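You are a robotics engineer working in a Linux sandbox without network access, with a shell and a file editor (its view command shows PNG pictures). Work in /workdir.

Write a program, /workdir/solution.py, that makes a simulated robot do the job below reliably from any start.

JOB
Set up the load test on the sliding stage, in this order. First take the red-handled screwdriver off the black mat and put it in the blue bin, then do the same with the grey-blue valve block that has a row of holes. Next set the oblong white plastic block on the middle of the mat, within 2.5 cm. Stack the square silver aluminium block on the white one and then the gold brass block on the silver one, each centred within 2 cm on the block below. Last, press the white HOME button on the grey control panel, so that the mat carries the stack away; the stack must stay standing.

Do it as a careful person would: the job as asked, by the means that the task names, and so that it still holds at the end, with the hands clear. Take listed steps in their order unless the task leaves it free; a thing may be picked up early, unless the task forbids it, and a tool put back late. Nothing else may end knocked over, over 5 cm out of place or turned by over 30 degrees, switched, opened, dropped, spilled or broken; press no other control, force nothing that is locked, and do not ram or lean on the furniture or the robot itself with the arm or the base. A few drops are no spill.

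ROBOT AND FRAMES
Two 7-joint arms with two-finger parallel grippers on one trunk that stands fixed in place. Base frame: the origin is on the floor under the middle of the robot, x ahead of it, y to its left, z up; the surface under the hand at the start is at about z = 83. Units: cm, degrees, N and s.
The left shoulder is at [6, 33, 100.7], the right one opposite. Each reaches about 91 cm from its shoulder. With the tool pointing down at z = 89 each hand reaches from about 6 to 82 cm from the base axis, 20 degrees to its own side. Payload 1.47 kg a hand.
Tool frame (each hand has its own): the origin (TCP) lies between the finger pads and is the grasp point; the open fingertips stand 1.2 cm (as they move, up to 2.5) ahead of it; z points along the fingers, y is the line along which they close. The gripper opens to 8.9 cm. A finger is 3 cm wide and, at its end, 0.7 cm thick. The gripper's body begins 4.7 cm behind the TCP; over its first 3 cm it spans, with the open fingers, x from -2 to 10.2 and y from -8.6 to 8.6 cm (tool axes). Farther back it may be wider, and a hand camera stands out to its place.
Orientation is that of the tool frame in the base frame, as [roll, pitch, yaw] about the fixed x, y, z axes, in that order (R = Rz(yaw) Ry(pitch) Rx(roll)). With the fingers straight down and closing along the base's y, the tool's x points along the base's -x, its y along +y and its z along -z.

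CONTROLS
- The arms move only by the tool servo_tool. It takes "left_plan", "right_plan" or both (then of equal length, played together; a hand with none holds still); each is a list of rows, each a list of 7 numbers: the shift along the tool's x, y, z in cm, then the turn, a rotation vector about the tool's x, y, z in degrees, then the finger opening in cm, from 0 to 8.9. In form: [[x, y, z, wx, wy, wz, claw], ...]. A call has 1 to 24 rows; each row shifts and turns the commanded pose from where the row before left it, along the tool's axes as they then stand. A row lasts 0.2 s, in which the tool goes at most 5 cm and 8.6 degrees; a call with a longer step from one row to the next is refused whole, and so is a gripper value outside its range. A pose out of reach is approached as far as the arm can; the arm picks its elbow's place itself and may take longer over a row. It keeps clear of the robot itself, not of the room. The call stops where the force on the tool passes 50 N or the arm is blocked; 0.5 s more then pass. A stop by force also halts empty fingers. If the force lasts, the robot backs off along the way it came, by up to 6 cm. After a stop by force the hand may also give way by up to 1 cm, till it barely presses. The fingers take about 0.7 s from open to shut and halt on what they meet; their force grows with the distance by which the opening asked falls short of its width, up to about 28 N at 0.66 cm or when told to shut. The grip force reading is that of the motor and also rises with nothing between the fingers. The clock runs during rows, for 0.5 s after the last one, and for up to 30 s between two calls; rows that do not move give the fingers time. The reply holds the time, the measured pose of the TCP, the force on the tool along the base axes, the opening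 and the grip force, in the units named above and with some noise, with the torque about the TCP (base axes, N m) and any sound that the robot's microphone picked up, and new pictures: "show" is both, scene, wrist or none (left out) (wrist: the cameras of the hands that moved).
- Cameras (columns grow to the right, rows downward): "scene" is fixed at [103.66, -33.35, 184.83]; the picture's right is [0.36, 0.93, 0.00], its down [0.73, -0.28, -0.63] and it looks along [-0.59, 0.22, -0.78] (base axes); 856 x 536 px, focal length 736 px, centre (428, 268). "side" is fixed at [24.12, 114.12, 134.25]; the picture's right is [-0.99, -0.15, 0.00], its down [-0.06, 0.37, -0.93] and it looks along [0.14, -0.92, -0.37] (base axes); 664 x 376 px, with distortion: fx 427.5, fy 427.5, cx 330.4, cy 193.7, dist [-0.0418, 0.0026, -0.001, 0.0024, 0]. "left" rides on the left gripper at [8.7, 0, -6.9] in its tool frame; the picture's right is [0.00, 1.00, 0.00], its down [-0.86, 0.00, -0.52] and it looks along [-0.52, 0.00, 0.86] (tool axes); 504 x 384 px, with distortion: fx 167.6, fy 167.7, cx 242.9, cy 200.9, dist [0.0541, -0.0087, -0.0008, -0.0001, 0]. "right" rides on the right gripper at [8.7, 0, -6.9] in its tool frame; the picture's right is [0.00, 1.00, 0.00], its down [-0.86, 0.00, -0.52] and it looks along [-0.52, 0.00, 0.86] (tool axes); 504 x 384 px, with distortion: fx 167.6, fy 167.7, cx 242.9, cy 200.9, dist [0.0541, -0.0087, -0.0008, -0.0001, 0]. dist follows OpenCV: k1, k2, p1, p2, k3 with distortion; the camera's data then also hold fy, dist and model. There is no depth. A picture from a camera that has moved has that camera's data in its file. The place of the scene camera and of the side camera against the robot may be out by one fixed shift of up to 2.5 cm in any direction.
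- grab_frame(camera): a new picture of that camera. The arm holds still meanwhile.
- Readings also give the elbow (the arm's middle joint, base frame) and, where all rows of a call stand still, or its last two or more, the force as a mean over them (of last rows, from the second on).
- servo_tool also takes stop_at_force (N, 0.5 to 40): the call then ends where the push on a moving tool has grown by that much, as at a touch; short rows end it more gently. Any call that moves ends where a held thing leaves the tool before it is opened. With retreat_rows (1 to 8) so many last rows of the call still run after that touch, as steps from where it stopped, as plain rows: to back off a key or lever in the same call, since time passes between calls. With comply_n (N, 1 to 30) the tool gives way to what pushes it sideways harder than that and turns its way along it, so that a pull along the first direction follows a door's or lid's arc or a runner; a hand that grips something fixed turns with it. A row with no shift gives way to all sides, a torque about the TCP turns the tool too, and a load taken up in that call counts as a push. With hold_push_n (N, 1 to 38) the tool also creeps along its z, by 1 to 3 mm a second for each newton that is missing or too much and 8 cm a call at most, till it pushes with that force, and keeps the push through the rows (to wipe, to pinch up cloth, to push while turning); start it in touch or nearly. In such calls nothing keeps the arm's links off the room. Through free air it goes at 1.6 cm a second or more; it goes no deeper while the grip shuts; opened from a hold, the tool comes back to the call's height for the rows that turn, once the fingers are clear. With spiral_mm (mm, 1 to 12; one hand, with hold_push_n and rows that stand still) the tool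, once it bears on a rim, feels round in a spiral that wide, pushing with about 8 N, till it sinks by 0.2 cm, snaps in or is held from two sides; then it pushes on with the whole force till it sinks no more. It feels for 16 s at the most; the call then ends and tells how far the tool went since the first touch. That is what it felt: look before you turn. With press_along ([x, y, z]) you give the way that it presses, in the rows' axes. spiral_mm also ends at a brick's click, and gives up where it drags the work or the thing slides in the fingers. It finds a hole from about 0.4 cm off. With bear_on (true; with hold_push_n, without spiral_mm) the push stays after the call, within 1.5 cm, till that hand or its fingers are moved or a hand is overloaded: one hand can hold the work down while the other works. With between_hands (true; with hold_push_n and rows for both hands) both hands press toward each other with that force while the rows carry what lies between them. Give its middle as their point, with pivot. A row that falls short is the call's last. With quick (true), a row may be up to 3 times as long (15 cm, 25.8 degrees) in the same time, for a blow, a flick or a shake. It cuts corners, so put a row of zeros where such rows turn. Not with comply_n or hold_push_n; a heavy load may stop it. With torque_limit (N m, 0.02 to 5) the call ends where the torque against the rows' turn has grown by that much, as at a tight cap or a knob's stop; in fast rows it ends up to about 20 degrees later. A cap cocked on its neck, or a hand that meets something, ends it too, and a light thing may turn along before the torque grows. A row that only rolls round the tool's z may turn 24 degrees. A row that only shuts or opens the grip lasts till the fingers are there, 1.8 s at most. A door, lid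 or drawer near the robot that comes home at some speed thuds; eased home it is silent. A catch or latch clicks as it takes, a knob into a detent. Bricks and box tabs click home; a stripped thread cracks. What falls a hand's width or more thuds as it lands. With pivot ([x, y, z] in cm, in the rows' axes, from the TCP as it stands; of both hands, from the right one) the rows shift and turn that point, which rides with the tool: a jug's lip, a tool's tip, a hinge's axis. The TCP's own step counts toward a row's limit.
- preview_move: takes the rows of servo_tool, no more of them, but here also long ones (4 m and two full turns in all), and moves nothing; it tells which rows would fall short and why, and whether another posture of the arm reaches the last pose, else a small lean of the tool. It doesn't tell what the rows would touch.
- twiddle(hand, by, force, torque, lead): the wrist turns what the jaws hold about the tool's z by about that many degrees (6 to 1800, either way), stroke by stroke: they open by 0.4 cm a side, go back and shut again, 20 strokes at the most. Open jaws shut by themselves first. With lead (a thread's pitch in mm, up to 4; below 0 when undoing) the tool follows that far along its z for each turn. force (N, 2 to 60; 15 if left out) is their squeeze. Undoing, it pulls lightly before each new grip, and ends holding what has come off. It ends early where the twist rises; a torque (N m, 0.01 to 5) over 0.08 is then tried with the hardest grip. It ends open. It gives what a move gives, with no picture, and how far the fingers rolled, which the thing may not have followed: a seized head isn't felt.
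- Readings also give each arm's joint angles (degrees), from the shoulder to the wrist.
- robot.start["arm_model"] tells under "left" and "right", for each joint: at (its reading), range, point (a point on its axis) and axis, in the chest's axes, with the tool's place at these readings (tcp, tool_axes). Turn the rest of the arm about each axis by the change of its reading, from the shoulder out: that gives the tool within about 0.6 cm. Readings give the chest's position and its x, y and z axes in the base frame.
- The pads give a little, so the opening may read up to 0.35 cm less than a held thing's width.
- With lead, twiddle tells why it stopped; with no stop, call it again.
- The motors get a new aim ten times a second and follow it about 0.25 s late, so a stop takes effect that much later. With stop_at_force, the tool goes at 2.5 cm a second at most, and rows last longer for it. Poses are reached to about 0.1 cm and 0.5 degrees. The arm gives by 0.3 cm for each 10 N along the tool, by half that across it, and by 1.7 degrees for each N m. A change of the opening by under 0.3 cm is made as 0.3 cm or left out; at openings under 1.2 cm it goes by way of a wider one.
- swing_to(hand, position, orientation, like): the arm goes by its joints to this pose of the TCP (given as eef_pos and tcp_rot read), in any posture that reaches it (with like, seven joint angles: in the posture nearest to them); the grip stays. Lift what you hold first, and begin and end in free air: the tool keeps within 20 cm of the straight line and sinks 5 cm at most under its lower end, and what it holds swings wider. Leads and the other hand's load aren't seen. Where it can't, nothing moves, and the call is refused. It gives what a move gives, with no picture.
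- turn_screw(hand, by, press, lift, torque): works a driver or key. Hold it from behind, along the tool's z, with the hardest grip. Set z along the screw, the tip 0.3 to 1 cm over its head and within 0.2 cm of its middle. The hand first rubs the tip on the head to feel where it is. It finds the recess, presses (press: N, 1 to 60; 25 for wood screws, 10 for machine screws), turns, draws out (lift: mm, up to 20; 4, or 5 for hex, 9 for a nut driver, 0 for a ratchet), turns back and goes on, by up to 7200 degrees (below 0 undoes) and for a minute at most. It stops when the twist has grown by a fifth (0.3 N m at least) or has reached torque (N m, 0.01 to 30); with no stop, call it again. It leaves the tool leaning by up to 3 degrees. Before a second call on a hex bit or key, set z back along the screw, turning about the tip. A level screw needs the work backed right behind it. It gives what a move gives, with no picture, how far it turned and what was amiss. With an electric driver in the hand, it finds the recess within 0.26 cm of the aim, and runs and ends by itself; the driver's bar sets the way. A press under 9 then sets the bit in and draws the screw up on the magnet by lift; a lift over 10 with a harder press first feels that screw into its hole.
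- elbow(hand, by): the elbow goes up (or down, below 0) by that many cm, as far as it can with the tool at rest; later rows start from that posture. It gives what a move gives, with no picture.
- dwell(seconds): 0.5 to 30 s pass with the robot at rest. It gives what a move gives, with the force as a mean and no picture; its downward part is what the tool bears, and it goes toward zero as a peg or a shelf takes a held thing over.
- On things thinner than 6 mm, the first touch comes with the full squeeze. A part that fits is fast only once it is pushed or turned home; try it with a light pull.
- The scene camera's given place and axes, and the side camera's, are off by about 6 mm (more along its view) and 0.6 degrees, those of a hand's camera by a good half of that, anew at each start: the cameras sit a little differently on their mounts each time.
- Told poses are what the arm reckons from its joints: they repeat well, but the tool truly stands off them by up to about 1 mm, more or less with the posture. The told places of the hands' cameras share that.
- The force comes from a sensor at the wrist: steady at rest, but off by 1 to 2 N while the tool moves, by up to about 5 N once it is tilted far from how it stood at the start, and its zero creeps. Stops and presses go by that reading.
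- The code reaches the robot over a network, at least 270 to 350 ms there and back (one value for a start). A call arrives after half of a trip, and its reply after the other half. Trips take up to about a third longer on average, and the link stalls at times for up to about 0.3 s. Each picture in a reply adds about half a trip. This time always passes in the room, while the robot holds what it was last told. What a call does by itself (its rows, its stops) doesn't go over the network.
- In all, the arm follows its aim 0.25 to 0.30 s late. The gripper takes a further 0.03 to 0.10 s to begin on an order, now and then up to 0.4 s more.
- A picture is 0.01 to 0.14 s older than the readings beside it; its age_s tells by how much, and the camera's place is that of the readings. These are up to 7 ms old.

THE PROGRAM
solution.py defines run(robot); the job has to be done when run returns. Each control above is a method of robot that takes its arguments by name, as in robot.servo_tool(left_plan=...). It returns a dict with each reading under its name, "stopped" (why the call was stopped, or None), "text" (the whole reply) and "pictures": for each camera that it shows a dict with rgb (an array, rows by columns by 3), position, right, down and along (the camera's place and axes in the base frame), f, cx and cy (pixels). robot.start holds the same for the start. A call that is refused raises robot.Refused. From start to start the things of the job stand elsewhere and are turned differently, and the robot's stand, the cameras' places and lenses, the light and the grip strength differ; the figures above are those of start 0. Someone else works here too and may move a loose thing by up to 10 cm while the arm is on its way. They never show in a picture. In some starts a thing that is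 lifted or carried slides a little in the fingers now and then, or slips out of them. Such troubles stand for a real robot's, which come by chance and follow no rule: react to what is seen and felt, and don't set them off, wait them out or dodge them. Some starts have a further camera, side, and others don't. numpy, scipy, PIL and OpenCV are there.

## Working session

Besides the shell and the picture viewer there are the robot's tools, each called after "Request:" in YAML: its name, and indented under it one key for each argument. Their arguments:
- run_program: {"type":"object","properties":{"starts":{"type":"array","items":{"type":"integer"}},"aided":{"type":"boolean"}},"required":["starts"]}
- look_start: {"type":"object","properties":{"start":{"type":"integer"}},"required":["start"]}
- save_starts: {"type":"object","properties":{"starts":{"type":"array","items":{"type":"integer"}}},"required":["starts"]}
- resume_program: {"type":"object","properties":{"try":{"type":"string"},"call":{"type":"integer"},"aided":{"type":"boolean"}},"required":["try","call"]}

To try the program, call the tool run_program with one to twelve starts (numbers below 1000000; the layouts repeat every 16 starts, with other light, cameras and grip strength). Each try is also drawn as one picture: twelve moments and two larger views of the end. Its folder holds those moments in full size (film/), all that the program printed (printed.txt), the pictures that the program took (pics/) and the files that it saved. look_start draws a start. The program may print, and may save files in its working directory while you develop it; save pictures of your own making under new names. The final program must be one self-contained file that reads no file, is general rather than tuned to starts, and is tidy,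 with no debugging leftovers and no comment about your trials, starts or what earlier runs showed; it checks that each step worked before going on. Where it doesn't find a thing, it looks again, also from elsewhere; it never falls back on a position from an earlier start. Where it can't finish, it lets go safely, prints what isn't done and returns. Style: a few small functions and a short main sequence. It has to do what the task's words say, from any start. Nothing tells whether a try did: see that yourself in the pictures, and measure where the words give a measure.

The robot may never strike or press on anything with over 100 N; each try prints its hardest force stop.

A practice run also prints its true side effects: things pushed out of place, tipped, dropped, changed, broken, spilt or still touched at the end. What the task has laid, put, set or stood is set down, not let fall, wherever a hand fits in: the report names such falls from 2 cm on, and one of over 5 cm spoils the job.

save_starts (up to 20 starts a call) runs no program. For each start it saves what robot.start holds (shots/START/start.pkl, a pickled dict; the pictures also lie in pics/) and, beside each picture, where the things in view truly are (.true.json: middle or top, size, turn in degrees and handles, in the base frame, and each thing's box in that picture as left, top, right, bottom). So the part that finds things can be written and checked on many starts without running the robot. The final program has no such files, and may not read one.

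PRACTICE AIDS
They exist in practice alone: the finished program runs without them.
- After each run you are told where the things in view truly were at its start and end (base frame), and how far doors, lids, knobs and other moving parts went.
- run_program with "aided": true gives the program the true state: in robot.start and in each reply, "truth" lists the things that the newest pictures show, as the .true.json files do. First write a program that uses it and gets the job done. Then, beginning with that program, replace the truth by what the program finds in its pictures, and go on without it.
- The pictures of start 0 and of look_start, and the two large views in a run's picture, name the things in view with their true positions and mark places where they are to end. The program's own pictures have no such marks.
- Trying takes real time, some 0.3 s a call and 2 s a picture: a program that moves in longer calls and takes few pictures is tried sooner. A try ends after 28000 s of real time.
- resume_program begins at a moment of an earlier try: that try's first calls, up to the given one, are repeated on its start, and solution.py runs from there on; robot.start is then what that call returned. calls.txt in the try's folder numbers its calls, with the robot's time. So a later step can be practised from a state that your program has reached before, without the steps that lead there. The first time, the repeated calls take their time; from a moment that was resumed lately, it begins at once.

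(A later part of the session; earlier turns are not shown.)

```bash
cd /workdir/dev; ls; cat p1_geometry.py p4_plan.py
```

```text
a.txt
b.txt
b1.py
b2.py
b3.py
b4.py
b5.py
b6.py
b7.py
b8.py
b9.py
c1.pkl
c2.pkl
cal.py
col.py
common.py
data.py
dbg.py
e1.py
e2.py
e3.py
e4.py
explore_lib.py
f1.pkl
fk.py
geo.py
lay.py
m1.py
mk.sh
p1_geometry.py
p2_vision.py
p3_arm.py
p4_plan.py
p5_find.py
p6_job.py
sc0.png
sc1.png
sc2.png
sc3.png
sd.png
sol.py
sub.py
t1.py
t2.py
t3.py
t4.py
t5.py
t6.py
t7.py
t8.py
tr.py
vis0.py
vw.py
w0.png
wb.py
wb2.py
x1.py
z.png
z2.png
zm.py
zz.py
"""Set up the load test on the sliding stage: clear the mat, stack three blocks on it, press HOME.

Things are found by fitting boxes of their size to the edges in the hand cameras' pictures. Viewpoints,
grips and set-down moves are searched for by how well the hand clears its surroundings.
A pose of a hand is [x, y, z, heading, pitch]: the hand camera looks toward the heading, and the fingers
lean that way by the pitch. Units are cm, degrees and N.
"""
from collections import namedtuple
from contextlib import suppress
from functools import partial
from itertools import permutations, product

import cv2
import numpy as np
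from scipy.spatial.transform import Rotation

BENCH, BIN_FLOOR, BUTTON_TOP, MAT_TOP = 83.0, 83.4, 90.0, 91.5
WORK_AREA = ((15, 92), (-45, 70))
OPEN = 8.9
CELL = 0.25
UP = np.array([0, 0, 1.0, 0, 0])
CORE = np.array(list(product((-0.3, 0, 0.3), repeat=3)))
RANDOM = np.random.default_rng(0)

# Where each thing has to go, in the order of the job.
GOALS = {"screwdriver": "bin", "valve": "bin", "white": "mat", "silver": "white", "brass": "silver"}
STACK = ("white", "silver", "brass")
# The screwdriver's box is its handle, with x toward the tip.
SIZES = {"mat": (30, 34, 1), "bin": (22, 15, 7.5), "screwdriver": (10.4, 2.4, 2.2), "valve": (7.6, 2.8, 4),
         "white": (6, 4, 4), "silver": (5, 5, 4), "brass": (4, 4, 3.5)}
WOOD = np.array([1.3, 1, 0.58])
COLOURS = {
    "mat": lambda L, a, b: (L < 50) & (np.hypot(a, b) < 10),
    "bin": lambda L, a, b: (b < -10) & (a > 0),
    "screwdriver": lambda L, a, b: (a > 16) & (a > 0.9 * b),
    "valve": lambda L, a, b: (b < 0) & (a < 1) & (L > 35),
    "white": lambda L, a, b: (L > 32) & (np.hypot(a, b) < 24),
    "silver": lambda L, a, b: np.hypot(a, b) < 16,
    "brass": lambda L, a, b: np.maximum((b > 10) & (a < 0.4 * b) | (L > 80) & (a < -1), 0.42 * (L > 97)),
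    "wood": lambda L, a, b: (L > 35) & (a > 0) & (b > 24),
}
# The panel's caps by their place from HOME, with their colours.
BUTTONS = {
    (0, 0): lambda L, a, b: (L > 65) & (np.hypot(a, b) < 20),
    (0, -4.5): lambda L, a, b: (a < -15) & (b > 0),
    (5, 4.5): lambda L, a, b: b < -14,
    (5, 9): lambda L, a, b: (b > 35) & (a < 0.25 * b),
    (0, 9): lambda L, a, b: (L < 45) & (np.hypot(a, b) < 12),
}


class Setback(Exception):
    """A step went wrong; it can be tried again after a new look round."""


class Unfinished(Exception):
    """The job cannot be carried on."""


# ---------------------------------------------------------------- geometry

def turn(axis, degrees):
    vectors = np.multiply.outer(degrees, np.eye(3)[axis])
    return Rotation.from_rotvec(vectors.reshape(-1, 3), degrees=True).as_matrix().reshape(*vectors.shape, 3)


def wrapped(degrees, period=360):
    return (degrees + period / 2) % period - period / 2


def tool_axes(poses):
    return turn(2, poses[..., 3]) @ turn(1, 180 - poses[..., 4])


def swept(poses, points):
    """Points of the tool frame in the base frame, at each of the poses."""
    return poses[..., None, :3] + points @ tool_axes(poses).swapaxes(-1, -2)


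def ahead(heading):
    """The change of a pose by 1 cm toward the heading."""
    return np.stack([np.cos(np.radians(heading)), np.sin(np.radians(heading)), *[0 * heading] * 3], -1)


def spaced(poses, stride=4.5):
    """The way through the poses in steps of at most stride cm and 7.5 degrees."""
    way = [poses[0]]
    for a, b in zip(poses, poses[1:]):
        steps = max(np.linalg.norm((b - a)[:3]) / stride, np.linalg.norm((b - a)[3:]) / 7.5)
        way.extend(np.linspace(a, b, int(steps) + 2)[1:])
    return np.array(way)


class Box(namedtuple("Box", "centre axes size")):
    @classmethod
    def upright(cls, centre, size, yaw=0.0):
        return cls(np.array(centre, float), turn(2, yaw), np.array(size, float))

    @classmethod
    def spanning(cls, *spans):
        return cls.upright(np.mean(spans, axis=1), abs(np.ptp(spans, axis=1)))

    @property
    def yaw(self):
        return np.degrees(np.arctan2(self.axes[1, 0], self.axes[0, 0]))

    @property
    def foot(self):
        return self.centre[2] - self.size[2] / 2

    @property
    def top(self):
        return self.centre[2] + self.size[2] / 2

    def carried(self, origin, axes):
        """This box, given in the frame of origin and axes, in the base frame."""
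        return Box(origin + axes @ self.centre, axes @ self.axes, self.size)

    def seen_from(self, origin, axes):
        return self.carried(-origin @ axes, axes.T)

    def turned(self, yaw):
        return Box.upright(self.centre, self.size, self.yaw + yaw)

    def part(self, *spans):
        return Box.spanning(*spans).carried(self.centre, self.axes)

    def at(self, fractions):
        return self.centre + (fractions * self.size) @ self.axes.T

    def outline(self, spacing=1.5):
        """Points along the edges."""
        grid = np.array(list(product(*(np.linspace(-0.5, 0.5, int(steps) + 2) for steps in self.size / spacing))))
        return self.at(grid[(abs(grid) == 0.5).sum(1) > 1])

    def beyond(self, points):
        return abs((points - self.centre) @ self.axes) - self.size / 2

    def distance(self, points):
        """Signed: below 0 inside the box."""
        x, y, z = np.moveaxis(self.beyond(points), -1, 0)
        return np.sqrt(x.clip(0) ** 2 + y.clip(0) ** 2 + z.clip(0) ** 2) + np.maximum(np.maximum(x, y), z).clip(None, 0)

    def hides(self, eye, points, margin=0.15):
        start, ray = (eye - self.centre) @ self.axes, (points - eye) @ self.axes + 1e-9
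        a, b = ((side * (self.size / 2 + margin) - start) / ray for side in (-1, 1))
        return np.minimum(a, b).max(-1).clip(0) < np.maximum(a, b).min(-1).clip(None, 0.97)


def apart(a, b):
    return np.linalg.norm((a.centre - b.centre)[:2])


def overlap(a, b):
    return min(a.distance(b.at(CORE)).min(), b.distance(a.at(CORE)).min()) < 0


def on_top(things, name):
    """The loose things that stand above this one."""
    return [other for other in GOALS if name in GOALS and other in things and
            things[other].foot > things[name].centre[2] and things[other].foot < things[name].top + 0.5 and
            apart(things[other], things[name]) < 4]


def in_place(things, name):
    box, below = things.get(name), things.get(GOALS[name])
    if box is None or below is None:
        return False
    if GOALS[name] == "bin":
        return all(below.distance(part.centre) < 0 for part in solids(name, box))
    return abs(box.foot - below.top) < 0.5 and apart(box, below) < 1.2


def solids(name, box):
    """The boxes that a thing fills: the mat with its rail, the bin's walls, the panel with its tall parts."""
    if name == "mat":
        return [box, box.part((-3.7, 4.3), (-15, 75), (-8, -0.5))]
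    if name == "bin":
        walls = [Box(np.array([inner + 0.6, 0, 0]), turn(1, 9), np.array([1.2, length, 7.5]))
                 for inner, length in ((10.2, 16), (6.7, 23))]
        return [walls[side % 2].carried(box.centre, box.axes @ turn(2, 90 * side)) for side in range(4)]
    if name == "panel":
        return [box.part((-3.7, 14.4), (-15, 12.5), (-7.4, 0)), box.part((-3.7, 14.4), (-17, 14.5), (-7.4, -6.6)),
                box.part((10.5, 14.4), (-15, 10.5), (0, 3)), box.part((-2, 11), (-15, -7.5), (0, 3))]
    if name == "screwdriver":
        return [box, box.part((5.2, 14.8), (-0.3, 0.3), (-0.3, 0.3))]
    return [box]


def obstacles(things, *without):
    return [part for name, box in things.items() if name not in without for part in solids(name, box)]


def over_mat(things, low, high):
    """The room between these heights that the mat's outline spans."""
    return things["mat"].part((-15, 15), (-17, 17), np.subtract((low, high), things["mat"].centre[2]))


# The bench and the robot's own mast and arm bases.
FIXED = [Box.spanning((15, 200), (-200, 200), (0, BENCH)), Box.spanning((-5, 5), (-5, 5), (0, 200)),
         Box.spanning((-2, 14), (25, 41), (0, 108)), Box.spanning((-2, 14), (-41, -25), (0, 108))]
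# A finger with its links, from the inner edge of its tip; the rest of the hand, in the tool frame.
FINGER = [Box.spanning((-1.5, 1.5), (0, out), span)
          for out, span in ((0.8, (-1.8, 0)), (1.3, (-4.2, -1.8)), (2.8, (-5.8, -4.2)), (4.5, (-8.5, -5.8)))]
BODY = [Box.spanning((-2, 2.4), (-5.3, 5.3), (-7.7, -4.7)), Box.spanning((-3.4, 4.1), (-5.6, 5.6), (-15, -7.7)),
        Box.spanning((-5.8, -3.4), (-2, 2), (-12, -7.7)), Box.spanning((-4.5, 4.5), (-4.5, 4.5), (-29, -15)),
        Box.spanning((7.4, 11), (-2.2, 2.2), (-10.5, -6.2))]
FINGER_POINTS = np.unique(np.vstack([part.outline((1.6, 2.4, 0.85)) for part in FINGER]).round(2), axis=0)
BODY_POINTS = np.vstack([part.outline(0.3 * abs(part.centre[2])) for part in BODY])


def fingertip(gap):
    """The inner edge of the +y finger's tip in the tool frame; it swings on 5.5 cm links."""
    return np.stack([0 * gap, gap / 2, np.sqrt(5.5 ** 2 - (gap / 2 - 0.9) ** 2) - 3.0], -1)


def hand_parts(gap):
    """The fingers and the palm, in the tool frame."""
    return [BODY[0], *(part._replace(centre=(part.centre + fingertip(gap)) * (1, side, 1))
                       for part in FINGER for side in (-1, 1))]


def hand_points(gap):
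    finger = FINGER_POINTS + fingertip(gap)[..., None, :]
    return np.concatenate([finger, finger * (1, -1, 1), BODY_POINTS + 0 * finger[..., :1, :]], -2)


# ---------------------------------------------------------------- planning

def search(cost, *bounds, count=600):
    """The least cost within the bounds and the values that give it, by ever narrower random trials."""
    low, high = np.array(bounds, float).T
    trials = RANDOM.uniform(low, high, (count, len(low)))
    for spread in np.geomspace(0.2, 0.01, 9):
        costs = cost(*trials.T)
        best = trials[np.argsort(costs)[:8]]
        near = np.repeat(best, count // 40, 0)
        trials = np.r_[best, (near + RANDOM.normal(0, spread, near.shape) * (high - low)).clip(low, high)]
    return costs.min(), best[:1].T


def risk(points, boxes, room=0.35):
    """For each trial's points: 3 or more for each box that they touch, fading as they clear it by more than room."""
    points = points.reshape(len(points), -1, 3)
    low, high = points.min((0, 1)) - 6 * room, points.max((0, 1)) + 6 * room
    total = np.zeros(len(points))
    for box in boxes:
        reach = abs(box.axes) @ box.size / 2
        if (box.centre + reach > low).all() and (box.centre - reach < high).all():
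            gap = box.distance(points).min(1)
            total += np.exp(-gap / room) + 2 * (gap < 0)
    return total


def route(arm, things, goal):
    """Up, round the shoulder and down to the goal, no higher than it takes to be well clear."""
    ends = arm.wound(np.array([arm.pose(), goal]))
    radius, bearing = np.linalg.norm((ends - np.r_[arm.shoulder, 0, 0])[:, :2], axis=1), arm.bearing(ends)
    count = len(spaced(ends, 4.2))
    way = np.linspace(*ends, count)
    way[:, :2] = arm.shoulder[:2] + np.linspace(*radius, count)[:, None] * ahead(np.linspace(*bearing, count))[:, :2]
    for height in np.arange(BENCH, 112):
        way[:, 2] = way[:, 2].clip(height)
        if risk(swept(spaced(way, 1.5), arm.points())[None], FIXED[:1] + obstacles(things), 1) < 0.12:
            break
    return [*way, goal]


def plan_view(arm, things, spots, wanted, *without):
    """The safe pose from which the hand camera best sees the wanted spots, aslant so that heights show."""
    occluders, points = obstacles(things, *without), arm.points()
    unknown = [Box.spanning((15, 200), (-200, 200), (0, BENCH + 8)), over_mat(things, MAT_TOP, MAT_TOP + 4)]
    camera, right, down, along = np.array([[8.7, 0, -6.9], [0, 1, 0], [-0.86, 0, -0.52], [-0.52, 0, 0.86]])
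    in_the_way = arm.load() + hand_parts(arm.reading("finger_gap"))[3:5]

    def cost(*values):
        poses = np.stack(values, -1)
        eyes = swept(poses, camera[None])
        local = (spots - poses[:, None, :3]) @ tool_axes(poses)
        rays, distance = local - camera, np.linalg.norm(spots - eyes, axis=-1)
        aside = np.hypot(0.8 * rays @ right, rays @ down) / np.maximum(rays @ along, 0.01)
        hidden = np.any([box.hides(eyes, spots) for box in occluders] + [box.hides(camera, local, 1) for box in in_the_way], 0)
        slope = np.interp((eyes - spots)[..., 2] / distance, (0, 0.3, 0.7, 0.85, 1), (0.1, 0.65, 1, 1, 0.5))
        quality = ~hidden * slope * (1.5 - aside).clip(0, 1) * (20 / distance).clip(0, 1)
        return (-np.log(quality @ wanted / wanted.sum() + 0.01) + 3 * arm.strain(poses) + (poses[:, 4] / 80) ** 2 +
                3 * risk(swept(poses, points), FIXED + unknown + obstacles(things), 0.8) + arm.detour(poses))

    middle = wanted @ spots / wanted.sum()
    return search(cost, (max(middle[0] - 35, 24), middle[0] + 15), (middle[1] - 35, middle[1] + 35),
                  (94, 118), (0, 360), (-35, 35), count=1000)[1][:, 0]


def plan_grip(arm, things, name, goal):
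    """Cost, poses from hover to grip, and finger opening for taking a thing that is to go to the point goal."""
    box = things[name]
    floors = [other for other in FIXED + obstacles(things, name) if other.top < box.foot + 0.5]
    others = [other for other in FIXED + obstacles(things, name) if other.top >= box.foot + 0.5]
    outline = np.vstack([part.outline() for part in solids(name, box)])
    pad = np.array(list(product(np.linspace(-1.2, 1.2, 4), [0], np.linspace(-3.4, -0.3, 6))))
    hold = {"screwdriver": 0.75, "valve": 0.75}.get(name, 0.95)
    balance = box.centre + (box.axes[:, 0] if name == "screwdriver" else 0)

    def moves(face, skew, pitch, shift, height, slack, slant, length):
        heading, width = box.yaw + 90 * face + skew, box.size[1 - face % 2] + 0 * skew
        grip = np.c_[balance + np.outer(height, UP[:3]), heading, pitch] + shift[:, None] * ahead(heading)
        back = length[:, None] * (np.sin(np.radians(slant))[:, None] * ahead(heading) + np.outer(np.cos(np.radians(slant)), UP))
        opening = np.minimum(OPEN, width + box.size[face % 2] * abs(np.sin(np.radians(skew))) + 2 * slack)
        return grip, back, opening, width

    def cost(face, skew, pitch, shift, height, slack, slant, length):
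        grip, back, opening, width = moves(face, skew, pitch, shift, height, slack, slant, length)
        lifts = np.linspace(0, back, 5, axis=1)
        hand, load = swept(grip[:, None] + lifts, hand_points(opening)[:, None]), outline + lifts[:, 1:, None, :3]
        pads = swept(grip, pad + fingertip(width)[:, None] * (0, 0, 1))
        covered = (0.5 - box.distance(pads)).clip(0, 1) + 1e-6
        lever = np.linalg.norm(((covered[..., None] * pads).sum(1) / covered.sum(1)[:, None] - balance)[:, :2], axis=1)
        arrivals = np.stack(np.broadcast_arrays(*goal, np.arange(0, 360, 20)[:, None], pitch), -1)
        gripping = np.concatenate([hand[:, 0], swept(grip, hand_points(width))], 1)
        return (risk(gripping, others) + risk(hand[:, 1:], others) + risk(gripping, floors, 0.12) + 0.3 * risk(hand, floors) +
                0.5 * risk(hand, [box]) + risk(load, [other for other in others if other.top > box.centre[2]]) +
                risk(np.concatenate([hand[:, -1], load[:, -1]], 1), [over_mat(things, BENCH, MAT_TOP)]) +
                np.maximum(arm.strain(grip), arm.strain(grip + back)) + arm.strain(arrivals).min(0) +
                1.5 * (covered.mean(1) / hold - 1) ** 2 + 0.03 * lever ** 2 + (skew / 35) ** 2 + (pitch / 130) ** 2 +
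                (pitch / 78) ** 6 + (slant / 400) ** 2 + 0.004 * length + 0.2 * arm.detour(grip))

    faces = (0, 2) if GOALS[name] == "bin" else range(4)
    bounds = (-25, 25), (-65, 35), (-3.5, 3.5), (-1, 3.5), (0.5, 1.5), (-90, 90), (6, 14)
    found = []
    for count in (400, 1600):
        found += [(*search(partial(cost, face), *bounds, count=count), face) for face in faces]
        least, values, face = min(found, key=lambda trial: trial[0])
        if least < 0.6:
            break
    grip, back, opening, _ = (value[0] for value in moves(face, *values))
    return least, [grip + back, grip], opening


def plan_set_down(arm, things, level, area, wish, roomy=True):
    """Cost and poses from hover to rest for standing the held thing at this level, with its middle in the area.

    wish gives a further cost from the points of its outline at rest. Where it isn't roomy, the thing may go in tilted,
    slide ahead and be let go just short of the floor.
    """
    outline = np.vstack([part.outline(0.9) for part in arm.load()])
    middle, fingers_open = (outline.min(0) + outline.max(0)) / 2, hand_points(arm.reading("finger_gap") + 1.2)
    pitch = np.degrees(np.arctan2(-arm.held.axes[0, 2], -arm.held.axes[2, 2]))
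    boxes = FIXED + obstacles(things)
    higher = [over_mat(things, box.foot, 120) if box is things["mat"] else box for box in boxes if box.top > level + 0.5]

    def moves(x, y, heading, drop=0, tilt=0, slide=0, bend=1):
        rest = np.stack(np.broadcast_arrays(0, 0, 0, heading, pitch), -1)
        rest[:, :2] = np.c_[x, y] - (tool_axes(rest) @ middle)[:, :2]
        done = np.linspace(0, 1, 5 if np.any(tilt) else 1)[:, None]
        low = rest - (slide * (1 - done) ** bend)[..., None] * ahead(heading)
        low[..., 4] += tilt * (1 - done ** bend)
        low[..., 2] += level + 1.3 - swept(low, outline)[..., 2].min(-1)
        rest[:, 2] = low[-1, :, 2] - 1.3 + drop
        return np.stack([low[0] + (3 if roomy else 8) * UP, *low, rest], 1)

    def cost(x, y, heading, drop=0, tilt=0, slide=0, bend=1):
        way = moves(x, y, heading, drop, tilt, slide, bend)
        hand, load = swept(way[:, 1:], fingers_open), swept(way[:, 1:], outline)
        return (risk(hand, boxes) + risk(load, higher) + wish(load[:, -1]) +
                risk(np.concatenate([hand[:, 0], load[:, 0]], 1), [over_mat(things, BENCH, MAT_TOP)]) +
                arm.strain(way).max(1) + arm.detour(way[:, 0]) + 0.25 * drop + 0.004 * abs(tilt) + 0.02 * abs(slide))

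    freedoms = [[]] if roomy else [[(0, 1.2)], [(0, 1.2), (20, 35), (0, 7), (1, 3)], [(0, 1.2), (-35, -20), (-7, 0), (1, 3)]]
    least, values = min((search(cost, *area, (heading, heading + 90), *freedom, count=160 if roomy else 700)
                         for heading in range(0, 360, 90) for freedom in freedoms), key=lambda trial: trial[0])
    return least, moves(*values)[0]
```

```bash
cd /workdir/dev; cat p6_job.py; cat t2.py; cat mk.sh
```

```text
# ---------------------------------------------------------------- the job

def park(cell, arm):
    cell.go(arm, LOOKOUTS[arm.side][-1])


def take(cell, arm, name, goal):
    """Grip a thing that is to go to the point goal, and lift it."""
    for _ in range(3):
        _, (hover, grip), arm.opening = plan_grip(arm, cell.things, name, goal)
        cell.go(arm, hover)
        shift = track(cell, arm.look(), name)
        if np.linalg.norm(shift) < 0.8:
            break
    box, opening = cell.things[name], arm.opening
    try:
        arm.move([grip + [*shift, 0, 0]], stride=0.5, stop_at_force=8)
        held = box.turned(wrapped(grip[3] - box.yaw, 90)).seen_from(*arm.frame())
        arm.set_fingers(0)
        if abs(arm.reading("finger_gap") - abs(held.axes[1]) @ held.size) > 0.6:
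            arm.set_fingers(opening)
            raise Setback(f"the fingers did not close on the {name}")
        arm.holding, arm.held = name, held._replace(centre=held.centre * (1, 0, 1))
        cell.lost[name] = cell.things.pop(name)
    finally:
        arm.move([hover], stride=1.5)


def check_grip(arm, view):
    """Find how the held thing sits between the fingers; gives how it has slid."""
    before, view.load = arm.held.carried(view.tcp, view.tool), []
    score, box = max((fit([view], before._replace(centre=before.centre - (0, 0, sag)), [], abs(arm.held.axes[1]).argmax(),
                          (0.6, 0.6, 8), 9) for sag in (0, 1, 2)), key=lambda trial: trial[0])
    if score < 0.5 or arm.holding == "screwdriver":
        box = before
    arm.held, view.load = box.seen_from(view.tcp, view.tool), solids(arm.holding, box)
    return box.centre - before.centre


def set_down(arm, things, level, way):
    """Lower the held thing along the way till it touches, level it if it hangs askew, let go and draw back."""
    try:
        if not arm.steer(way[1:2], stride=0.5, stop_at_force=6):
            arm.steer([*way[2:], way[-1] - 2.2 * UP], stride=0.25, stop_at_force=4)
            if 1.3 < arm.held.carried(*arm.frame()).foot - level < 3:
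                arm.steer([way[-1] - 2.2 * UP], stride=0.25, stop_at_force=8)
        box = arm.held.carried(*arm.frame())
        if not -1.2 < box.foot - level < 1.7:
            arm.missed.append(way[-1])
            raise Setback(f"the {arm.holding} did not come to rest where it should")
        things[arm.holding] = Box.upright([*box.centre[:2], level + box.size[2] / 2], box.size, box.yaw)
        arm.holding = None
        arm.set_fingers(min(OPEN, arm.reading("finger_gap") + 1.4))
    finally:
        reached = np.linalg.norm((way - arm.pose()) * (1, 1, 1, 0, 0.2), axis=1).argmin()
        arm.move(way[:max(reached, 1)][::-1], stride=1.5)


def plan_delivery(arm, things):
    """The level at which the held thing is to stand, and the way there."""
    below = things[GOALS[arm.holding]]
    if GOALS[arm.holding] != "bin":
        return below.top, plan_set_down(arm, things, below.top, around(below, 0),
                                        lambda points: np.ptp(points @ things["mat"].axes, axis=1) @ (0.15, 0.07, 0))[1]
    contents = [name for name in GOALS if GOALS[name] == "bin" and in_place(things, name)]
    loose = [part for name in contents for part in solids(name, things[name])]
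    firm = {name: box for name, box in things.items() if name not in contents}
    return BIN_FLOOR, plan_set_down(arm, firm, BIN_FLOOR, around(below, 7), roomy=False, wish=lambda points:
                                    5 * below.distance(points).max(1).clip(0) + 0.3 * risk(points, loose, 0.8))[1]


def deliver(cell, arm):
    """Put the held thing where it belongs, and look at it there."""
    things, name, target = cell.things, arm.holding, GOALS[arm.holding]
    for _ in range(3):
        level, way = plan_delivery(arm, things)
        cell.go(arm, way[0])
        view = arm.look()
        shift = -check_grip(arm, view) + track(cell, view, target)
        if target in GOALS and not in_place(things, target):
            return
        if np.linalg.norm(shift[:2]) < 0.8:
            break
    set_down(arm, things, level, way + [*shift, 0, 0])
    inspect(cell, arm, name)


def set_aside(cell, arm):
    """Stand the held thing on a clear spot of the bench that the left hand reaches with ease."""
    def wish(points):
        bare = colour_share(cell.overview, points * (1, 1, 0) + (0, 0, BENCH), COLOURS["wood"], [])
        return 3 * (1 - bare.mean(1)) + risk(points, obstacles(cell.things), 3)

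    _, way = plan_set_down(arm, cell.things, BENCH, ((32, 50), (-15, 18)), wish)
    cell.go(arm, way[0])
    set_down(arm, cell.things, BENCH, way + [*-check_grip(arm, arm.look()), 0, 0])


def retire(cell, arm):
    if arm.holding:
        set_aside(cell, arm)
    park(cell, arm)


def fetch(cell, name):
    """Take a thing into the left hand, or first clear what lies on it or bring it within that hand's reach."""
    things, left, right = cell.things, cell.left, cell.right
    inspect(cell, left, name)
    goal, relay = np.r_[things[GOALS[name]].centre[:2], things[GOALS[name]].top + 6], np.array([40, 0, 92])
    if on_top(things, name):
        while on_top(things, name):
            name, *_ = on_top(things, name)
        take(cell, left, name, relay)
        set_aside(cell, left)
    elif (cost := plan_grip(left, things, name, goal)[0]) > 1.2 and plan_grip(right, things, name, relay)[0] < cost - 0.6:
        park(cell, left)
        take(cell, right, name, relay)
        retire(cell, right)
    else:
        take(cell, left, name, goal)


def press_home(cell):
    """Press HOME with the right hand's shut fingers."""
    things, arm = cell.things, cell.right
    park(cell, cell.left)
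    arm.opening = OPEN
    cell.go(arm, np.r_[things["panel"].centre + (0, 0, 9), things["panel"].yaw - 90, 0])
    home = things["panel"] = find_panel([arm.look()], around(things["panel"], 12))
    arm.set_fingers(0)
    over = np.r_[home.centre + (0, 0, fingertip(0.0)[2] + 1), home.yaw - 90, 0]
    arm.move([over], stride=1.5)
    arm.steer([over - 2.3 * UP], stride=0.2, stop_at_force=12)
    arm.move([over + 6 * UP], stride=1.5)
    park(cell, arm)


def watch_stage(cell):
    """Wait for the mat to come to rest, and see that it has carried the stack away standing."""
    things, arm, start = cell.things, cell.left, cell.things["mat"]
    for _ in range(10):
        arm.robot.dwell(seconds=3)
        before = things["mat"]
        area = (around(start, 20)[0], (start.centre[1] - 22, start.centre[1] + 85))
        things["mat"] = max(sightings([arm.look()], "mat", start.size, start.foot, area, []), key=lambda s: s[0])[1]
        if apart(things["mat"], before) < 1:
            break
    if apart(things["mat"], start) < 10:
        things["mat"] = start
        raise Setback("the mat did not move")
    for name in STACK:
        things[name] = things[name]._replace(centre=things[name].centre + things["mat"].centre - start.centre)
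    top, views = things["brass"], []
    for _ in range(3):
        views.append(look_over(cell, arm, top.outline(), RANDOM.random(len(top.outline())) ** 4, *STACK))
        score, _ = max(sightings(views, "brass", top.size, top.foot, around(top, 8), []), key=lambda s: s[0])
        if score >= SURE:
            return park(cell, arm)
    del things["brass"]
    raise Unfinished("the stack was not seen standing")


def work(cell):
    """Do the steps that are due, one after the other; a thing still held from before a setback is gripped anew."""
    for step in range(25):
        due = next((name for name in GOALS if not in_place(cell.things, name)), None)
        if cell.left.holding:
            (deliver if cell.left.holding == due and step else set_aside)(cell, cell.left)
        elif due:
            fetch(cell, due)
        else:
            inspect(cell, cell.left, STACK[-1])
            if in_place(cell.things, STACK[-1]):
                press_home(cell)
                return watch_stage(cell)
    raise Unfinished("the things would not stay in place")


def give_up(cell, reason):
    """Put down what the hands hold, draw them back and say what is left to do."""
    for arm, _ in product(cell.arms, range(3)):
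        with suppress(Setback, arm.robot.Refused):
            retire(cell, arm)
    due = [f"the {name} is not in its place" for name in GOALS if not in_place(cell.things, name)]
    print(f"Not done ({reason}): {', '.join(due + ['the stack has not been sent away standing'])}")


def run(robot):
    cell = Cell(robot)
    for arm in cell.arms:
        arm.unfold()
    try:
        for _ in range(30):
            try:
                retire(cell, cell.right)
                survey(cell)
                return work(cell)
            except (Setback, robot.Refused) as setback:
                print(f"Looking again: {setback}")
        raise Unfinished("too many setbacks")
    except Unfinished as reason:
        give_up(cell, reason)
from t1 import *
import types
def tthings(s):
    T=dict(load(s)[1])
    for k in (16,32,48,64,80):
        try:
            for n,v in load(s+k)[1].items(): T.setdefault(n,v)
        except FileNotFoundError: pass
    th={}
    for n in NAMES:
        if NAMES[n] in T: th[n]=tbox(n,T)
    th['mat']=Box.upright(th['mat'].centre,SIZES['mat'],0)
    th['panel']=Box.upright(th['mat'].centre*[1,1,0]+[-37.5,-63.2,BUTTON_TOP],(2,2,0),0)
    return th
def fakearm(s,side='left'):
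    return Arm(types.SimpleNamespace(start=load(s)[0]),side)
if __name__=='__main__':
  print(len(hand_points(np.array(5.))))
  for s in map(int,sys.argv[1:]):
    th=tthings(s); arm=fakearm(s)
    for n in list(GOALS)[:int(os.environ.get('N',5))]:
        t0=time.time()
        goal={'screwdriver':np.r_[th['bin'].centre[:2],95],'valve':np.r_[th['bin'].centre[:2],95]}.get(n,np.r_[th['mat'].centre[:2],{'white':98.5,'silver':102.5,'brass':106}.get(n,0)])
        c,way,op=plan_grip(arm,th,n,goal)
        g=way[1]; print(s,n,f'{c:.2f}','grip',g[:3]-th[n].centre,g[3:],'skew',wrapped(g[3]-th[n].yaw,90).round(),'back',(way[0]-g)[:3],f'open {op:.1f}',round(time.time()-t0,1))
        if c>1: r=plan_grip(fakearm(s,'right'),th,n,np.array([40,0,92])); print('      right',round(r[0],2),r[1][1][3:],(r[1][0]-r[1][1])[:3])
        box=th.pop(n)
        if GOALS[n]=='bin':
            arm.holding=n; arm.held=box.turned(wrapped(g[3]-box.yaw,90)).seen_from(g[:3],tool_axes(g)); arm.reply=dict(arm.reply,left_finger_gap=box.size[1])
            b=th['bin']; t0=time.time()
            import sol; f=plan_set_down; K=[]; sol.plan_set_down=lambda *a,**k:(K.append(f(*a,**k)),K[-1])[1]; plan_delivery(arm,th); c,way=K[0]
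            th[n]=arm.held.carried(way[-1,:3],tool_axes(way[-1])); arm.holding=None
            print('     put',f'{c:.2f}',(th[n].centre-b.centre)@b.axes,wrapped(th[n].yaw-b.yaw).round(),'low',way[1]-way[-1],'drop',round(th[n].foot-BIN_FLOOR,2),round(time.time()-t0,1))
#!/bin/bash
cd /workdir/dev; cat p[0-9]_*.py > sol.py
if [ "$1" = final ]; then cp sol.py ../solution.py; else cat sol.py dbg.py $1 > ../solution.py; fi
```

```bash
cd /workdir/dev; cat p2_vision.py p3_arm.py
```

```text
# ---------------------------------------------------------------- vision

FACE_PAIRS = np.array([[np.roll([0, a, 0], k), np.roll([0, 0, b], k)] for k in range(3) for a in (-1, 1) for b in (-1, 1)])
EDGES = FACE_PAIRS.sum(1)[:, None] / 2 + np.cross(*FACE_PAIRS.swapaxes(0, 1))[:, None] * np.linspace(-0.42, 0.42, 10)[:, None]
SIDES = np.array([(FACE_PAIRS.sum(1) * (1, 1, 0) == side).all(1) for side in ((0, 1, 0), (0, -1, 0), (1, 0, 0), (-1, 0, 0))])
TOP_FACE = np.array(list(product(*[np.linspace(-0.3, 0.3, 11)] * 2, [0.5])))


def read(image, pixels):
    rows = pixels.reshape(-1, pixels.shape[-2], 2).astype(np.float32)
    return cv2.remap(image, rows, None, cv2.INTER_LINEAR).reshape(pixels.shape[:-1] + image.shape[2:])


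def slopes(image):
    """The structure tensor of a colour picture: xx, xy and yy for each pixel."""
    dy, dx = np.gradient(image, axis=(0, 1))
    return np.dstack([(dx * dx).sum(2), (dx * dy).sum(2), (dy * dy).sum(2)])


def edge_strength(tensor, direction):
    """Log ratio of the colour change across a direction in the picture to the change along it."""
    x, y = np.moveaxis(direction / (np.linalg.norm(direction, axis=-1, keepdims=True) + 1e-9), -1, 0)
    xx, xy, yy = np.moveaxis(tensor, -1, 0)
    along = x * x * xx + 2 * x * y * xy + y * y * yy
    return 0.5 * np.log((xx + yy - along + 1) / (along + 1))


class View:
    """A hand camera's picture, with where it was taken from."""

    def __init__(self, picture, tcp, tool, gap, camera_shift, gains, load):
        self.picture, self.tcp, self.tool, self.gap, self.gains = picture, tcp, tool, gap, gains
        self.eye = picture["position"] + tool @ camera_shift
        self.hand = [part.carried(tcp, tool) for part in hand_parts(gap)]
        self.load = [part.carried(tcp, tool) for part in load]
        self.rgb = cv2.GaussianBlur(picture["rgb"].astype(np.float32) / 255, (0, 0), 0.9)
        self.lab = cv2.cvtColor(self.rgb, cv2.COLOR_RGB2Lab)
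        fine, broad = slopes(self.lab), slopes(cv2.GaussianBlur(self.lab, (0, 0), 3))
        sharpness = (1 - broad[..., ::2].sum(2) / (fine[..., ::2].sum(2) + 1e-6)).clip(0)
        self.tensor = cv2.GaussianBlur(fine * sharpness[..., None], (0, 0), 0.9)

    def pixels(self, points):
        p = self.picture
        x, y, depth = ((points - self.eye) @ p[axis] for axis in ("right", "down", "along"))
        x, y = (np.clip(v / np.maximum(depth, 1e-3), -1.9, 1.9) for v in (x, y))
        k1, k2, p1, p2, k3 = p["dist"]
        r = x * x + y * y
        gain = 1 + r * (k1 + r * (k2 + r * k3))
        return np.stack([p["cx"] + p["f"] * (x * gain + 2 * p1 * x * y + p2 * (r + 2 * x * x)),
                         p["cy"] + p["fy"] * (y * gain + 2 * p2 * x * y + p1 * (r + 2 * y * y))], -1)

    def weight(self, points, occluders):
        """How well each point shows: 0 if it is hidden or out of the picture, less when it is far."""
        pixels = self.pixels(points)
        seen = ((pixels > 3) & (pixels < np.array(self.lab.shape[1::-1]) - 4)).all(-1)
        for box in [*self.hand, *self.load, *occluders]:
            seen[seen] = ~box.hides(self.eye, points[seen])
        return seen * np.minimum(1, 30 / np.linalg.norm(points - self.eye, axis=-1)) ** 2

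    def edges(self, lines):
        pixels = self.pixels(lines)
        return edge_strength(read(self.tensor, pixels), np.gradient(pixels, axis=-2))

    def coloured(self, points, colour):
        balanced = cv2.cvtColor(np.float32(self.rgb * self.gains).clip(0, 1), cv2.COLOR_RGB2Lab)
        return colour(*np.moveaxis(read(balanced, self.pixels(points)), -1, 0))

    def lettered(self, face):
        """Where a square grid of points shows fine detail."""
        light = read(self.lab[..., 0], self.pixels(face)).reshape(11, 11)
        return np.pad(abs(np.diff(light, 2, 0))[:, 1:-1] + abs(np.diff(light, 2, 1))[1:-1], 1, "edge").ravel() > 3


def climb(score, span, steps=7, rounds=4):
    """The three offsets within about +-span that score best, by ever finer grids."""
    grid = np.array(list(product(np.linspace(-1, 1, steps), repeat=3))) * span
    best = np.zeros(3)
    for level in range(rounds):
        trials = best + grid * 0.35 ** level
        best = trials[np.argmax(score(trials))]
    return best


def camera_shift(views):
    """How far a hand camera sits off the place assumed for it, from where the open fingers show."""
    y = views[0].gap / 2 + 0.15
    outline = np.array([(-1.5, y, -2), (-1.5, y, 1.2), (1.5, y, 1.2), (1.5, y + 0.6, 1.2), (1.5, y + 0.6, -0.2)])
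    lines = np.linspace(outline[:-1], outline[1:], 8, axis=1)[:, 1:-1]
    lines = np.concatenate([lines, lines * (1, -1, 1)])
    return climb(lambda shifts: sum(view.edges(view.tcp + (lines - shifts[:, None, None]) @ view.tool.T).mean((1, 2))
                                    for view in views), 1.2, steps=13)


def white_balance(views):
    """Gains for red, green and blue that give the wooden bench its true colour."""
    rgb = np.vstack([view.rgb.reshape(-1, 3) for view in views])
    red, green, blue = rgb.T
    gains = WOOD / np.median(rgb[(red < 0.98) & (green > 0.7 * np.percentile(green, 80)) & (blue < 0.78 * green)], axis=0)
    return gains / gains.min()


def edge_weights(view, box, occluders):
    """The share of the box's outline that each of its edge points stands for, as far as it shows."""
    facing = (FACE_PAIRS @ ((view.eye - box.centre) @ box.axes) > abs(FACE_PAIRS) @ box.size / 2).any(1)
    lengths = np.linalg.norm((EDGES[:, 0] - EDGES[:, -1]) * box.size, axis=1)
    return view.weight(box.at(EDGES), occluders) * (facing * lengths / lengths.sum())[:, None] / EDGES.shape[1]


def sight(views, box, occluders):
    return np.sum([edge_weights(view, box, occluders) for view in views])


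def fit(views, box, occluders, axis=2, span=(0.7, 0.7, 5), steps=7):
    """Slide the box and turn it about one of its axes to match the views; gives its edges' strength and the box."""
    def moved(offsets):
        return box.centre + offsets[:, :2] @ np.delete(box.axes, axis, 1).T, box.axes @ turn(axis, offsets[:, 2])

    def strength(offsets):
        centres, axes = moved(offsets)
        lines = centres[:, None, None] + (EDGES * box.size) @ axes.swapaxes(1, 2)[:, None]
        return sum(((view.edges(lines[:, weight.any(1)]) * weight[weight.any(1)]).sum((1, 2))
                    for view, weight in zip(views, weights) if weight.any()), np.zeros(len(offsets)))

    weights = [edge_weights(view, box, occluders) for view in views]
    best = climb(strength, span, steps)[None]
    (centre,), (axes,) = moved(best)
    return strength(best)[0] / (np.sum(weights) + 0.2), Box(centre, axes, box.size)


def colour_share(views, points, colour, occluders):
    weights = [view.weight(points, occluders) for view in views]
    hits = [weight * view.coloured(points, colour) for view, weight in zip(views, weights)]
    return np.sum(hits, axis=0) / (np.sum(weights, axis=0) + 0.01)


def likeness(views, name, box, occluders, expected=False):
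    """How well the views show the thing in this box: by its edges, most of all the weakest side's, and by its top.

    Where the thing is expected, less of it has to be in sight and its colour counts for less.
    """
    doubt, trust = (0.03, 0.55) if expected else (0.2, 0)
    weights = np.array([edge_weights(view, box, occluders) for view in views])
    shown = (weights * np.clip([view.edges(box.at(EDGES)) for view in views], -1, 1)).sum((0, 2))
    sides = (SIDES @ shown + 0.008) / (SIDES @ weights.sum((0, 2)) + 0.02)
    score = shown.sum() / (weights.sum() + doubt) + 0.5 * sides[:2 if name == "screwdriver" else 4].min()
    face = box.at(TOP_FACE)
    rays = [view.eye - face.mean(0) for view in views]
    weights = np.array([view.weight(face, occluders) * np.clip(5 * ray[2] / np.linalg.norm(ray) - 0.75, 0, 1)
                        for view, ray in zip(views, rays)])
    coloured, lettered = (((weights * marks).sum() + unseen) / (weights.sum() + 25 * doubt) for marks, unseen in (
        ([view.coloured(face, COLOURS[name]) for view in views], 1), ([view.lettered(face) for view in views], 0)))
    rarity = {"screwdriver": 1.3, "bin": 1.3, "white": 1 - 0.7 * lettered, "silver": 1 - 0.7 * lettered}.get(name, 1)
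    return score * min(1, trust + coloured / 0.6) * rarity


def match(views, name, box, occluders, expected=False):
    """The likeness and the box of a thing that is about where this box is."""
    _, box = fit(views, box, occluders)
    if name == "screwdriver":
        box = align_handle(views, box, occluders)
    return likeness(views, name, box, occluders, expected), box


def around(box, reach):
    return [(middle - reach, middle + reach) for middle in box.centre[:2]]


def ground(area, height, cell=CELL):
    (x0, x1), (y0, y1) = area
    return np.stack(np.meshgrid(np.arange(x0, x1, cell), np.arange(y0, y1, cell), [height]), -1)[:, :, 0]


def correlate(layer, figure, yaw):
    """The mean of a ground map over a figure of points turned by yaw, for every place of the figure."""
    cells = np.round(figure @ turn(2, yaw)[:2, :2].T / CELL).astype(int)
    radius = abs(cells).max()
    kernel = np.zeros((2 * radius + 1, 2 * radius + 1), np.float32)
    np.add.at(kernel, tuple((cells + radius).T[::-1]), 1 / len(cells))
    return cv2.filter2D(layer.astype(np.float32), -1, kernel, borderType=cv2.BORDER_CONSTANT)


def peaks(scores, grid, yaws, count):
    best = scores.max(0)
    for _ in range(count):
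        cell = np.unravel_index(best.argmax(), best.shape)
        yield best[cell], grid[cell], yaws[scores[:, cell[0], cell[1]].argmax()]
        best[np.linalg.norm(grid - grid[cell], axis=-1) < 3] = -np.inf


def sightings(views, name, size, level, area, occluders, count=4):
    """Scored boxes of this size, standing at this level, where the views show one of the thing's colour."""
    grid = ground(area, level + size[2])
    yaws = np.arange(0, 180, 3 if size[0] > 15 else 7.5)
    runs = np.zeros((len(yaws), *grid.shape[:2]), np.float32)
    weights = np.full(grid.shape[:2], 0.4)
    for view in views:
        pixels, weight = view.pixels(grid), view.weight(grid, occluders)
        seen = weight > 0
        tensor, (dy, dx) = read(view.tensor, pixels)[seen], (d[seen] for d in np.gradient(pixels, axis=(0, 1)))
        for run, angle in zip(runs, np.radians(yaws)):
            run[seen] += weight[seen] * edge_strength(tensor, dx * np.cos(angle) + dy * np.sin(angle))
        weights += weight
    colour = colour_share(views, grid, COLOURS[name], occluders)
    sides = np.array(list(product(np.linspace(-0.45, 0.45, 30), (-0.5, 0.5))))
    scores = np.array([(correlate(along / weights, sides * size[:2], yaw) +
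                        correlate(across / weights, sides[:, ::-1] * size[:2], yaw)) *
                       correlate(colour, (TOP_FACE * size)[:, :2], yaw)
                       for yaw, along, across in zip(yaws, runs, np.roll(runs, len(yaws) // 2, 0))])
    if name == "mat":
        scores[abs(wrapped(yaws, 180)) > 30] = 0
    for _, place, yaw in peaks(scores, grid, wrapped(yaws, 180), count):
        yield match(views, name, Box.upright(place - (0, 0, size[2] / 2), size, yaw), occluders)


def align_handle(views, box, occluders):
    """The screwdriver's box, slid to the middle of the red handle and turned toward the shaft."""
    def shaft_shows(end):
        shaft = solids("screwdriver", end)[1]
        return (fit(views, shaft, occluders)[0] - 0.6) * sight(views, shaft, occluders)

    line = box.centre + np.outer(np.arange(-9, 9, 0.1), box.axes[:, 0])
    red = sum(view.weight(line, occluders) * (view.coloured(line, COLOURS["screwdriver"]) - 0.5) for view in views)
    match = np.convolve(red, np.ones(int(box.size[0] / 0.1)), "same")
    box = box._replace(centre=line[match >= match.max() - 2 * abs(red).max()].mean(0))
    return max(box, box.turned(180), key=shaft_shows)


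def find_panel(views, area):
    """A box on the HOME button's top that is turned as the panel is."""
    grid, yaws = ground(area, BUTTON_TOP), np.arange(-40, 41, 2)
    cap = np.array([p for p in product(np.arange(-1, 1.1, CELL), repeat=2) if np.hypot(*p) < 1.05])
    layers = {place: colour_share(views, grid, colour, []) for place, colour in BUTTONS.items()}
    scores = np.array([sum(correlate(layer, cap + place, yaw) for place, layer in layers.items()) for yaw in yaws])
    score, place, yaw = next(peaks(scores, grid, yaws, 1))
    if score < 3:
        raise Setback("the control panel was not found")
    return Box.upright(place, (2, 2, 0), yaw)


# ---------------------------------------------------------------- arms

class Arm:
    """One arm with its hand and camera. While it holds a thing, held is that thing's box in the tool frame."""

    def __init__(self, robot, side):
        self.robot, self.side, self.reply = robot, side, robot.start
        self.sign = 1 if side == "left" else -1
        self.shoulder = np.add(robot.start["chest position"], robot.start["arm_model"][side]["point"][0])
        self.opening, self.holding, self.held = OPEN, None, None
        self.camera_shift, self.gains, self.missed = np.zeros(3), np.ones(3), []

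    def reading(self, name):
        return np.array(self.reply[f"{self.side}_{name}"], float)

    def frame(self):
        return self.reading("eef_pos"), Rotation.from_euler("xyz", self.reading("tcp_rot"), degrees=True).as_matrix()

    def pose(self):
        tcp, tool = self.frame()
        return self.wound(np.r_[tcp, np.degrees(np.arctan2([-tool[0, 1], -tool[2, 0]], [tool[1, 1], -tool[2, 2]]))])

    def load(self):
        return solids(self.holding, self.held) if self.holding else []

    def points(self):
        return np.vstack([hand_points(self.reading("finger_gap")), *(part.outline() for part in self.load())])

    def bearing(self, poses):
        return np.degrees(np.arctan2(poses[..., 1] - self.shoulder[1], poses[..., 0] - self.shoulder[0]))

    def twist(self, poses):
        """About how far the wrist is turned from the middle of its range."""
        return wrapped(poses[..., 3] - self.bearing(poses) - 170 * self.sign)

    def wound(self, poses):
        """The poses with their headings counted as the wrist turns."""
        heading = self.twist(poses) + self.bearing(poses) + 170 * self.sign
        return np.concatenate([poses[..., :3], heading[..., None], poses[..., 4:]], -1)

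    def strain(self, poses):
        """Near 0 for easy poses; 1 at the limits of reach and wrist, and where the arm has failed before."""
        along = tool_axes(poses)[..., 2]
        wrist = poses[..., :3] - 24.7 * along - self.shoulder
        span = np.hypot((wrist * along).sum(-1), np.linalg.norm(np.cross(wrist, along), axis=-1) - 7.6)
        limits = np.exp([(span - 65) / 1.2, (17 - span) / 2.5, (10 - wrist[..., 0]) / 2,
                         (abs(self.twist(poses)) - 160) / 6]).sum(0)
        return limits + sum(np.exp(-((wrapped(poses - pose) / (6, 6, 6, 40, 20)) ** 2).sum(-1)) for pose in self.missed)

    def contorted(self):
        """Whether the hand leans far, or the upper arm or the forearm has rolled over."""
        return abs(self.pose()[4]) > 50 or abs(self.reading("joint angles")[[2, 4]]).max() > 115

    def detour(self, poses):
        """A cost for the way to the poses; it is small unless the hand has to swing round while it leans far."""
        change, lean = self.wound(poses) - self.pose(), abs(poses[..., 4]).clip(0, abs(self.pose()[4]))
        return np.linalg.norm(change / (200, 200, 200, 900, 900), axis=-1) + (change[..., 3] / 90) ** 2 * (lean / 55) ** 6

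    def play(self, rows, **options):
        options[f"{self.side}_plan"] = [[*map(float, row), self.opening] for row in rows]
        self.reply = self.robot.servo_tool(**options)
        if self.holding and (self.reading("finger_gap") < 1.5 or "left the tool" in (self.reply["stopped"] or "")):
            name, self.holding = self.holding, None
            raise Setback(f"the {name} slipped out of the fingers")
        return self.reply["stopped"]

    def steer(self, poses, stride=4.5, **options):
        """Go through the poses; gives the reason if the move was stopped."""
        way = spaced([self.pose(), *self.wound(np.array(poses))], stride)
        places, axes = way[:, :3], tool_axes(way)
        places[0], axes[0] = self.frame()
        turns = Rotation.from_matrix(axes[:-1].swapaxes(1, 2) @ axes[1:]).as_rotvec(degrees=True)
        rows = np.c_[np.einsum("nji,nj->ni", axes[:-1], np.diff(places, axis=0)), turns]
        for first in range(0, len(rows), 24):
            if stopped := self.play(rows[first:first + 24], **options):
                return stopped

    def move(self, poses, **options):
        stopped = self.steer(poses, **options)
        if (abs(wrapped(self.pose() - poses[-1])) > (1.2, 1.2, 1.2, 5, 5)).any():
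            self.missed.append(poses[-1])
            raise Setback("the hand met something" if stopped else "a pose was out of reach")

    def set_fingers(self, opening):
        self.opening = float(opening)
        self.play(np.zeros((3, 6)))

    def look(self):
        self.play(np.zeros((1, 6)), show="wrist")
        return View(self.reply["pictures"][self.side], *self.frame(), self.reading("finger_gap"), self.camera_shift,
                    self.gains, self.load())

    def unfold(self):
        """Take the elbow-up posture that all other moves start from."""
        rotation = Rotation.from_matrix(tool_axes(np.array([0, 0, 0, 50 * self.sign, 0]))).as_euler("xyz", degrees=True)
        self.reply = self.robot.swing_to(hand=self.side, position=[38, 33 * self.sign, 118],
                                         orientation=rotation.tolist(), like=[15, -25, -10, 110, -5, 95, -120])
```

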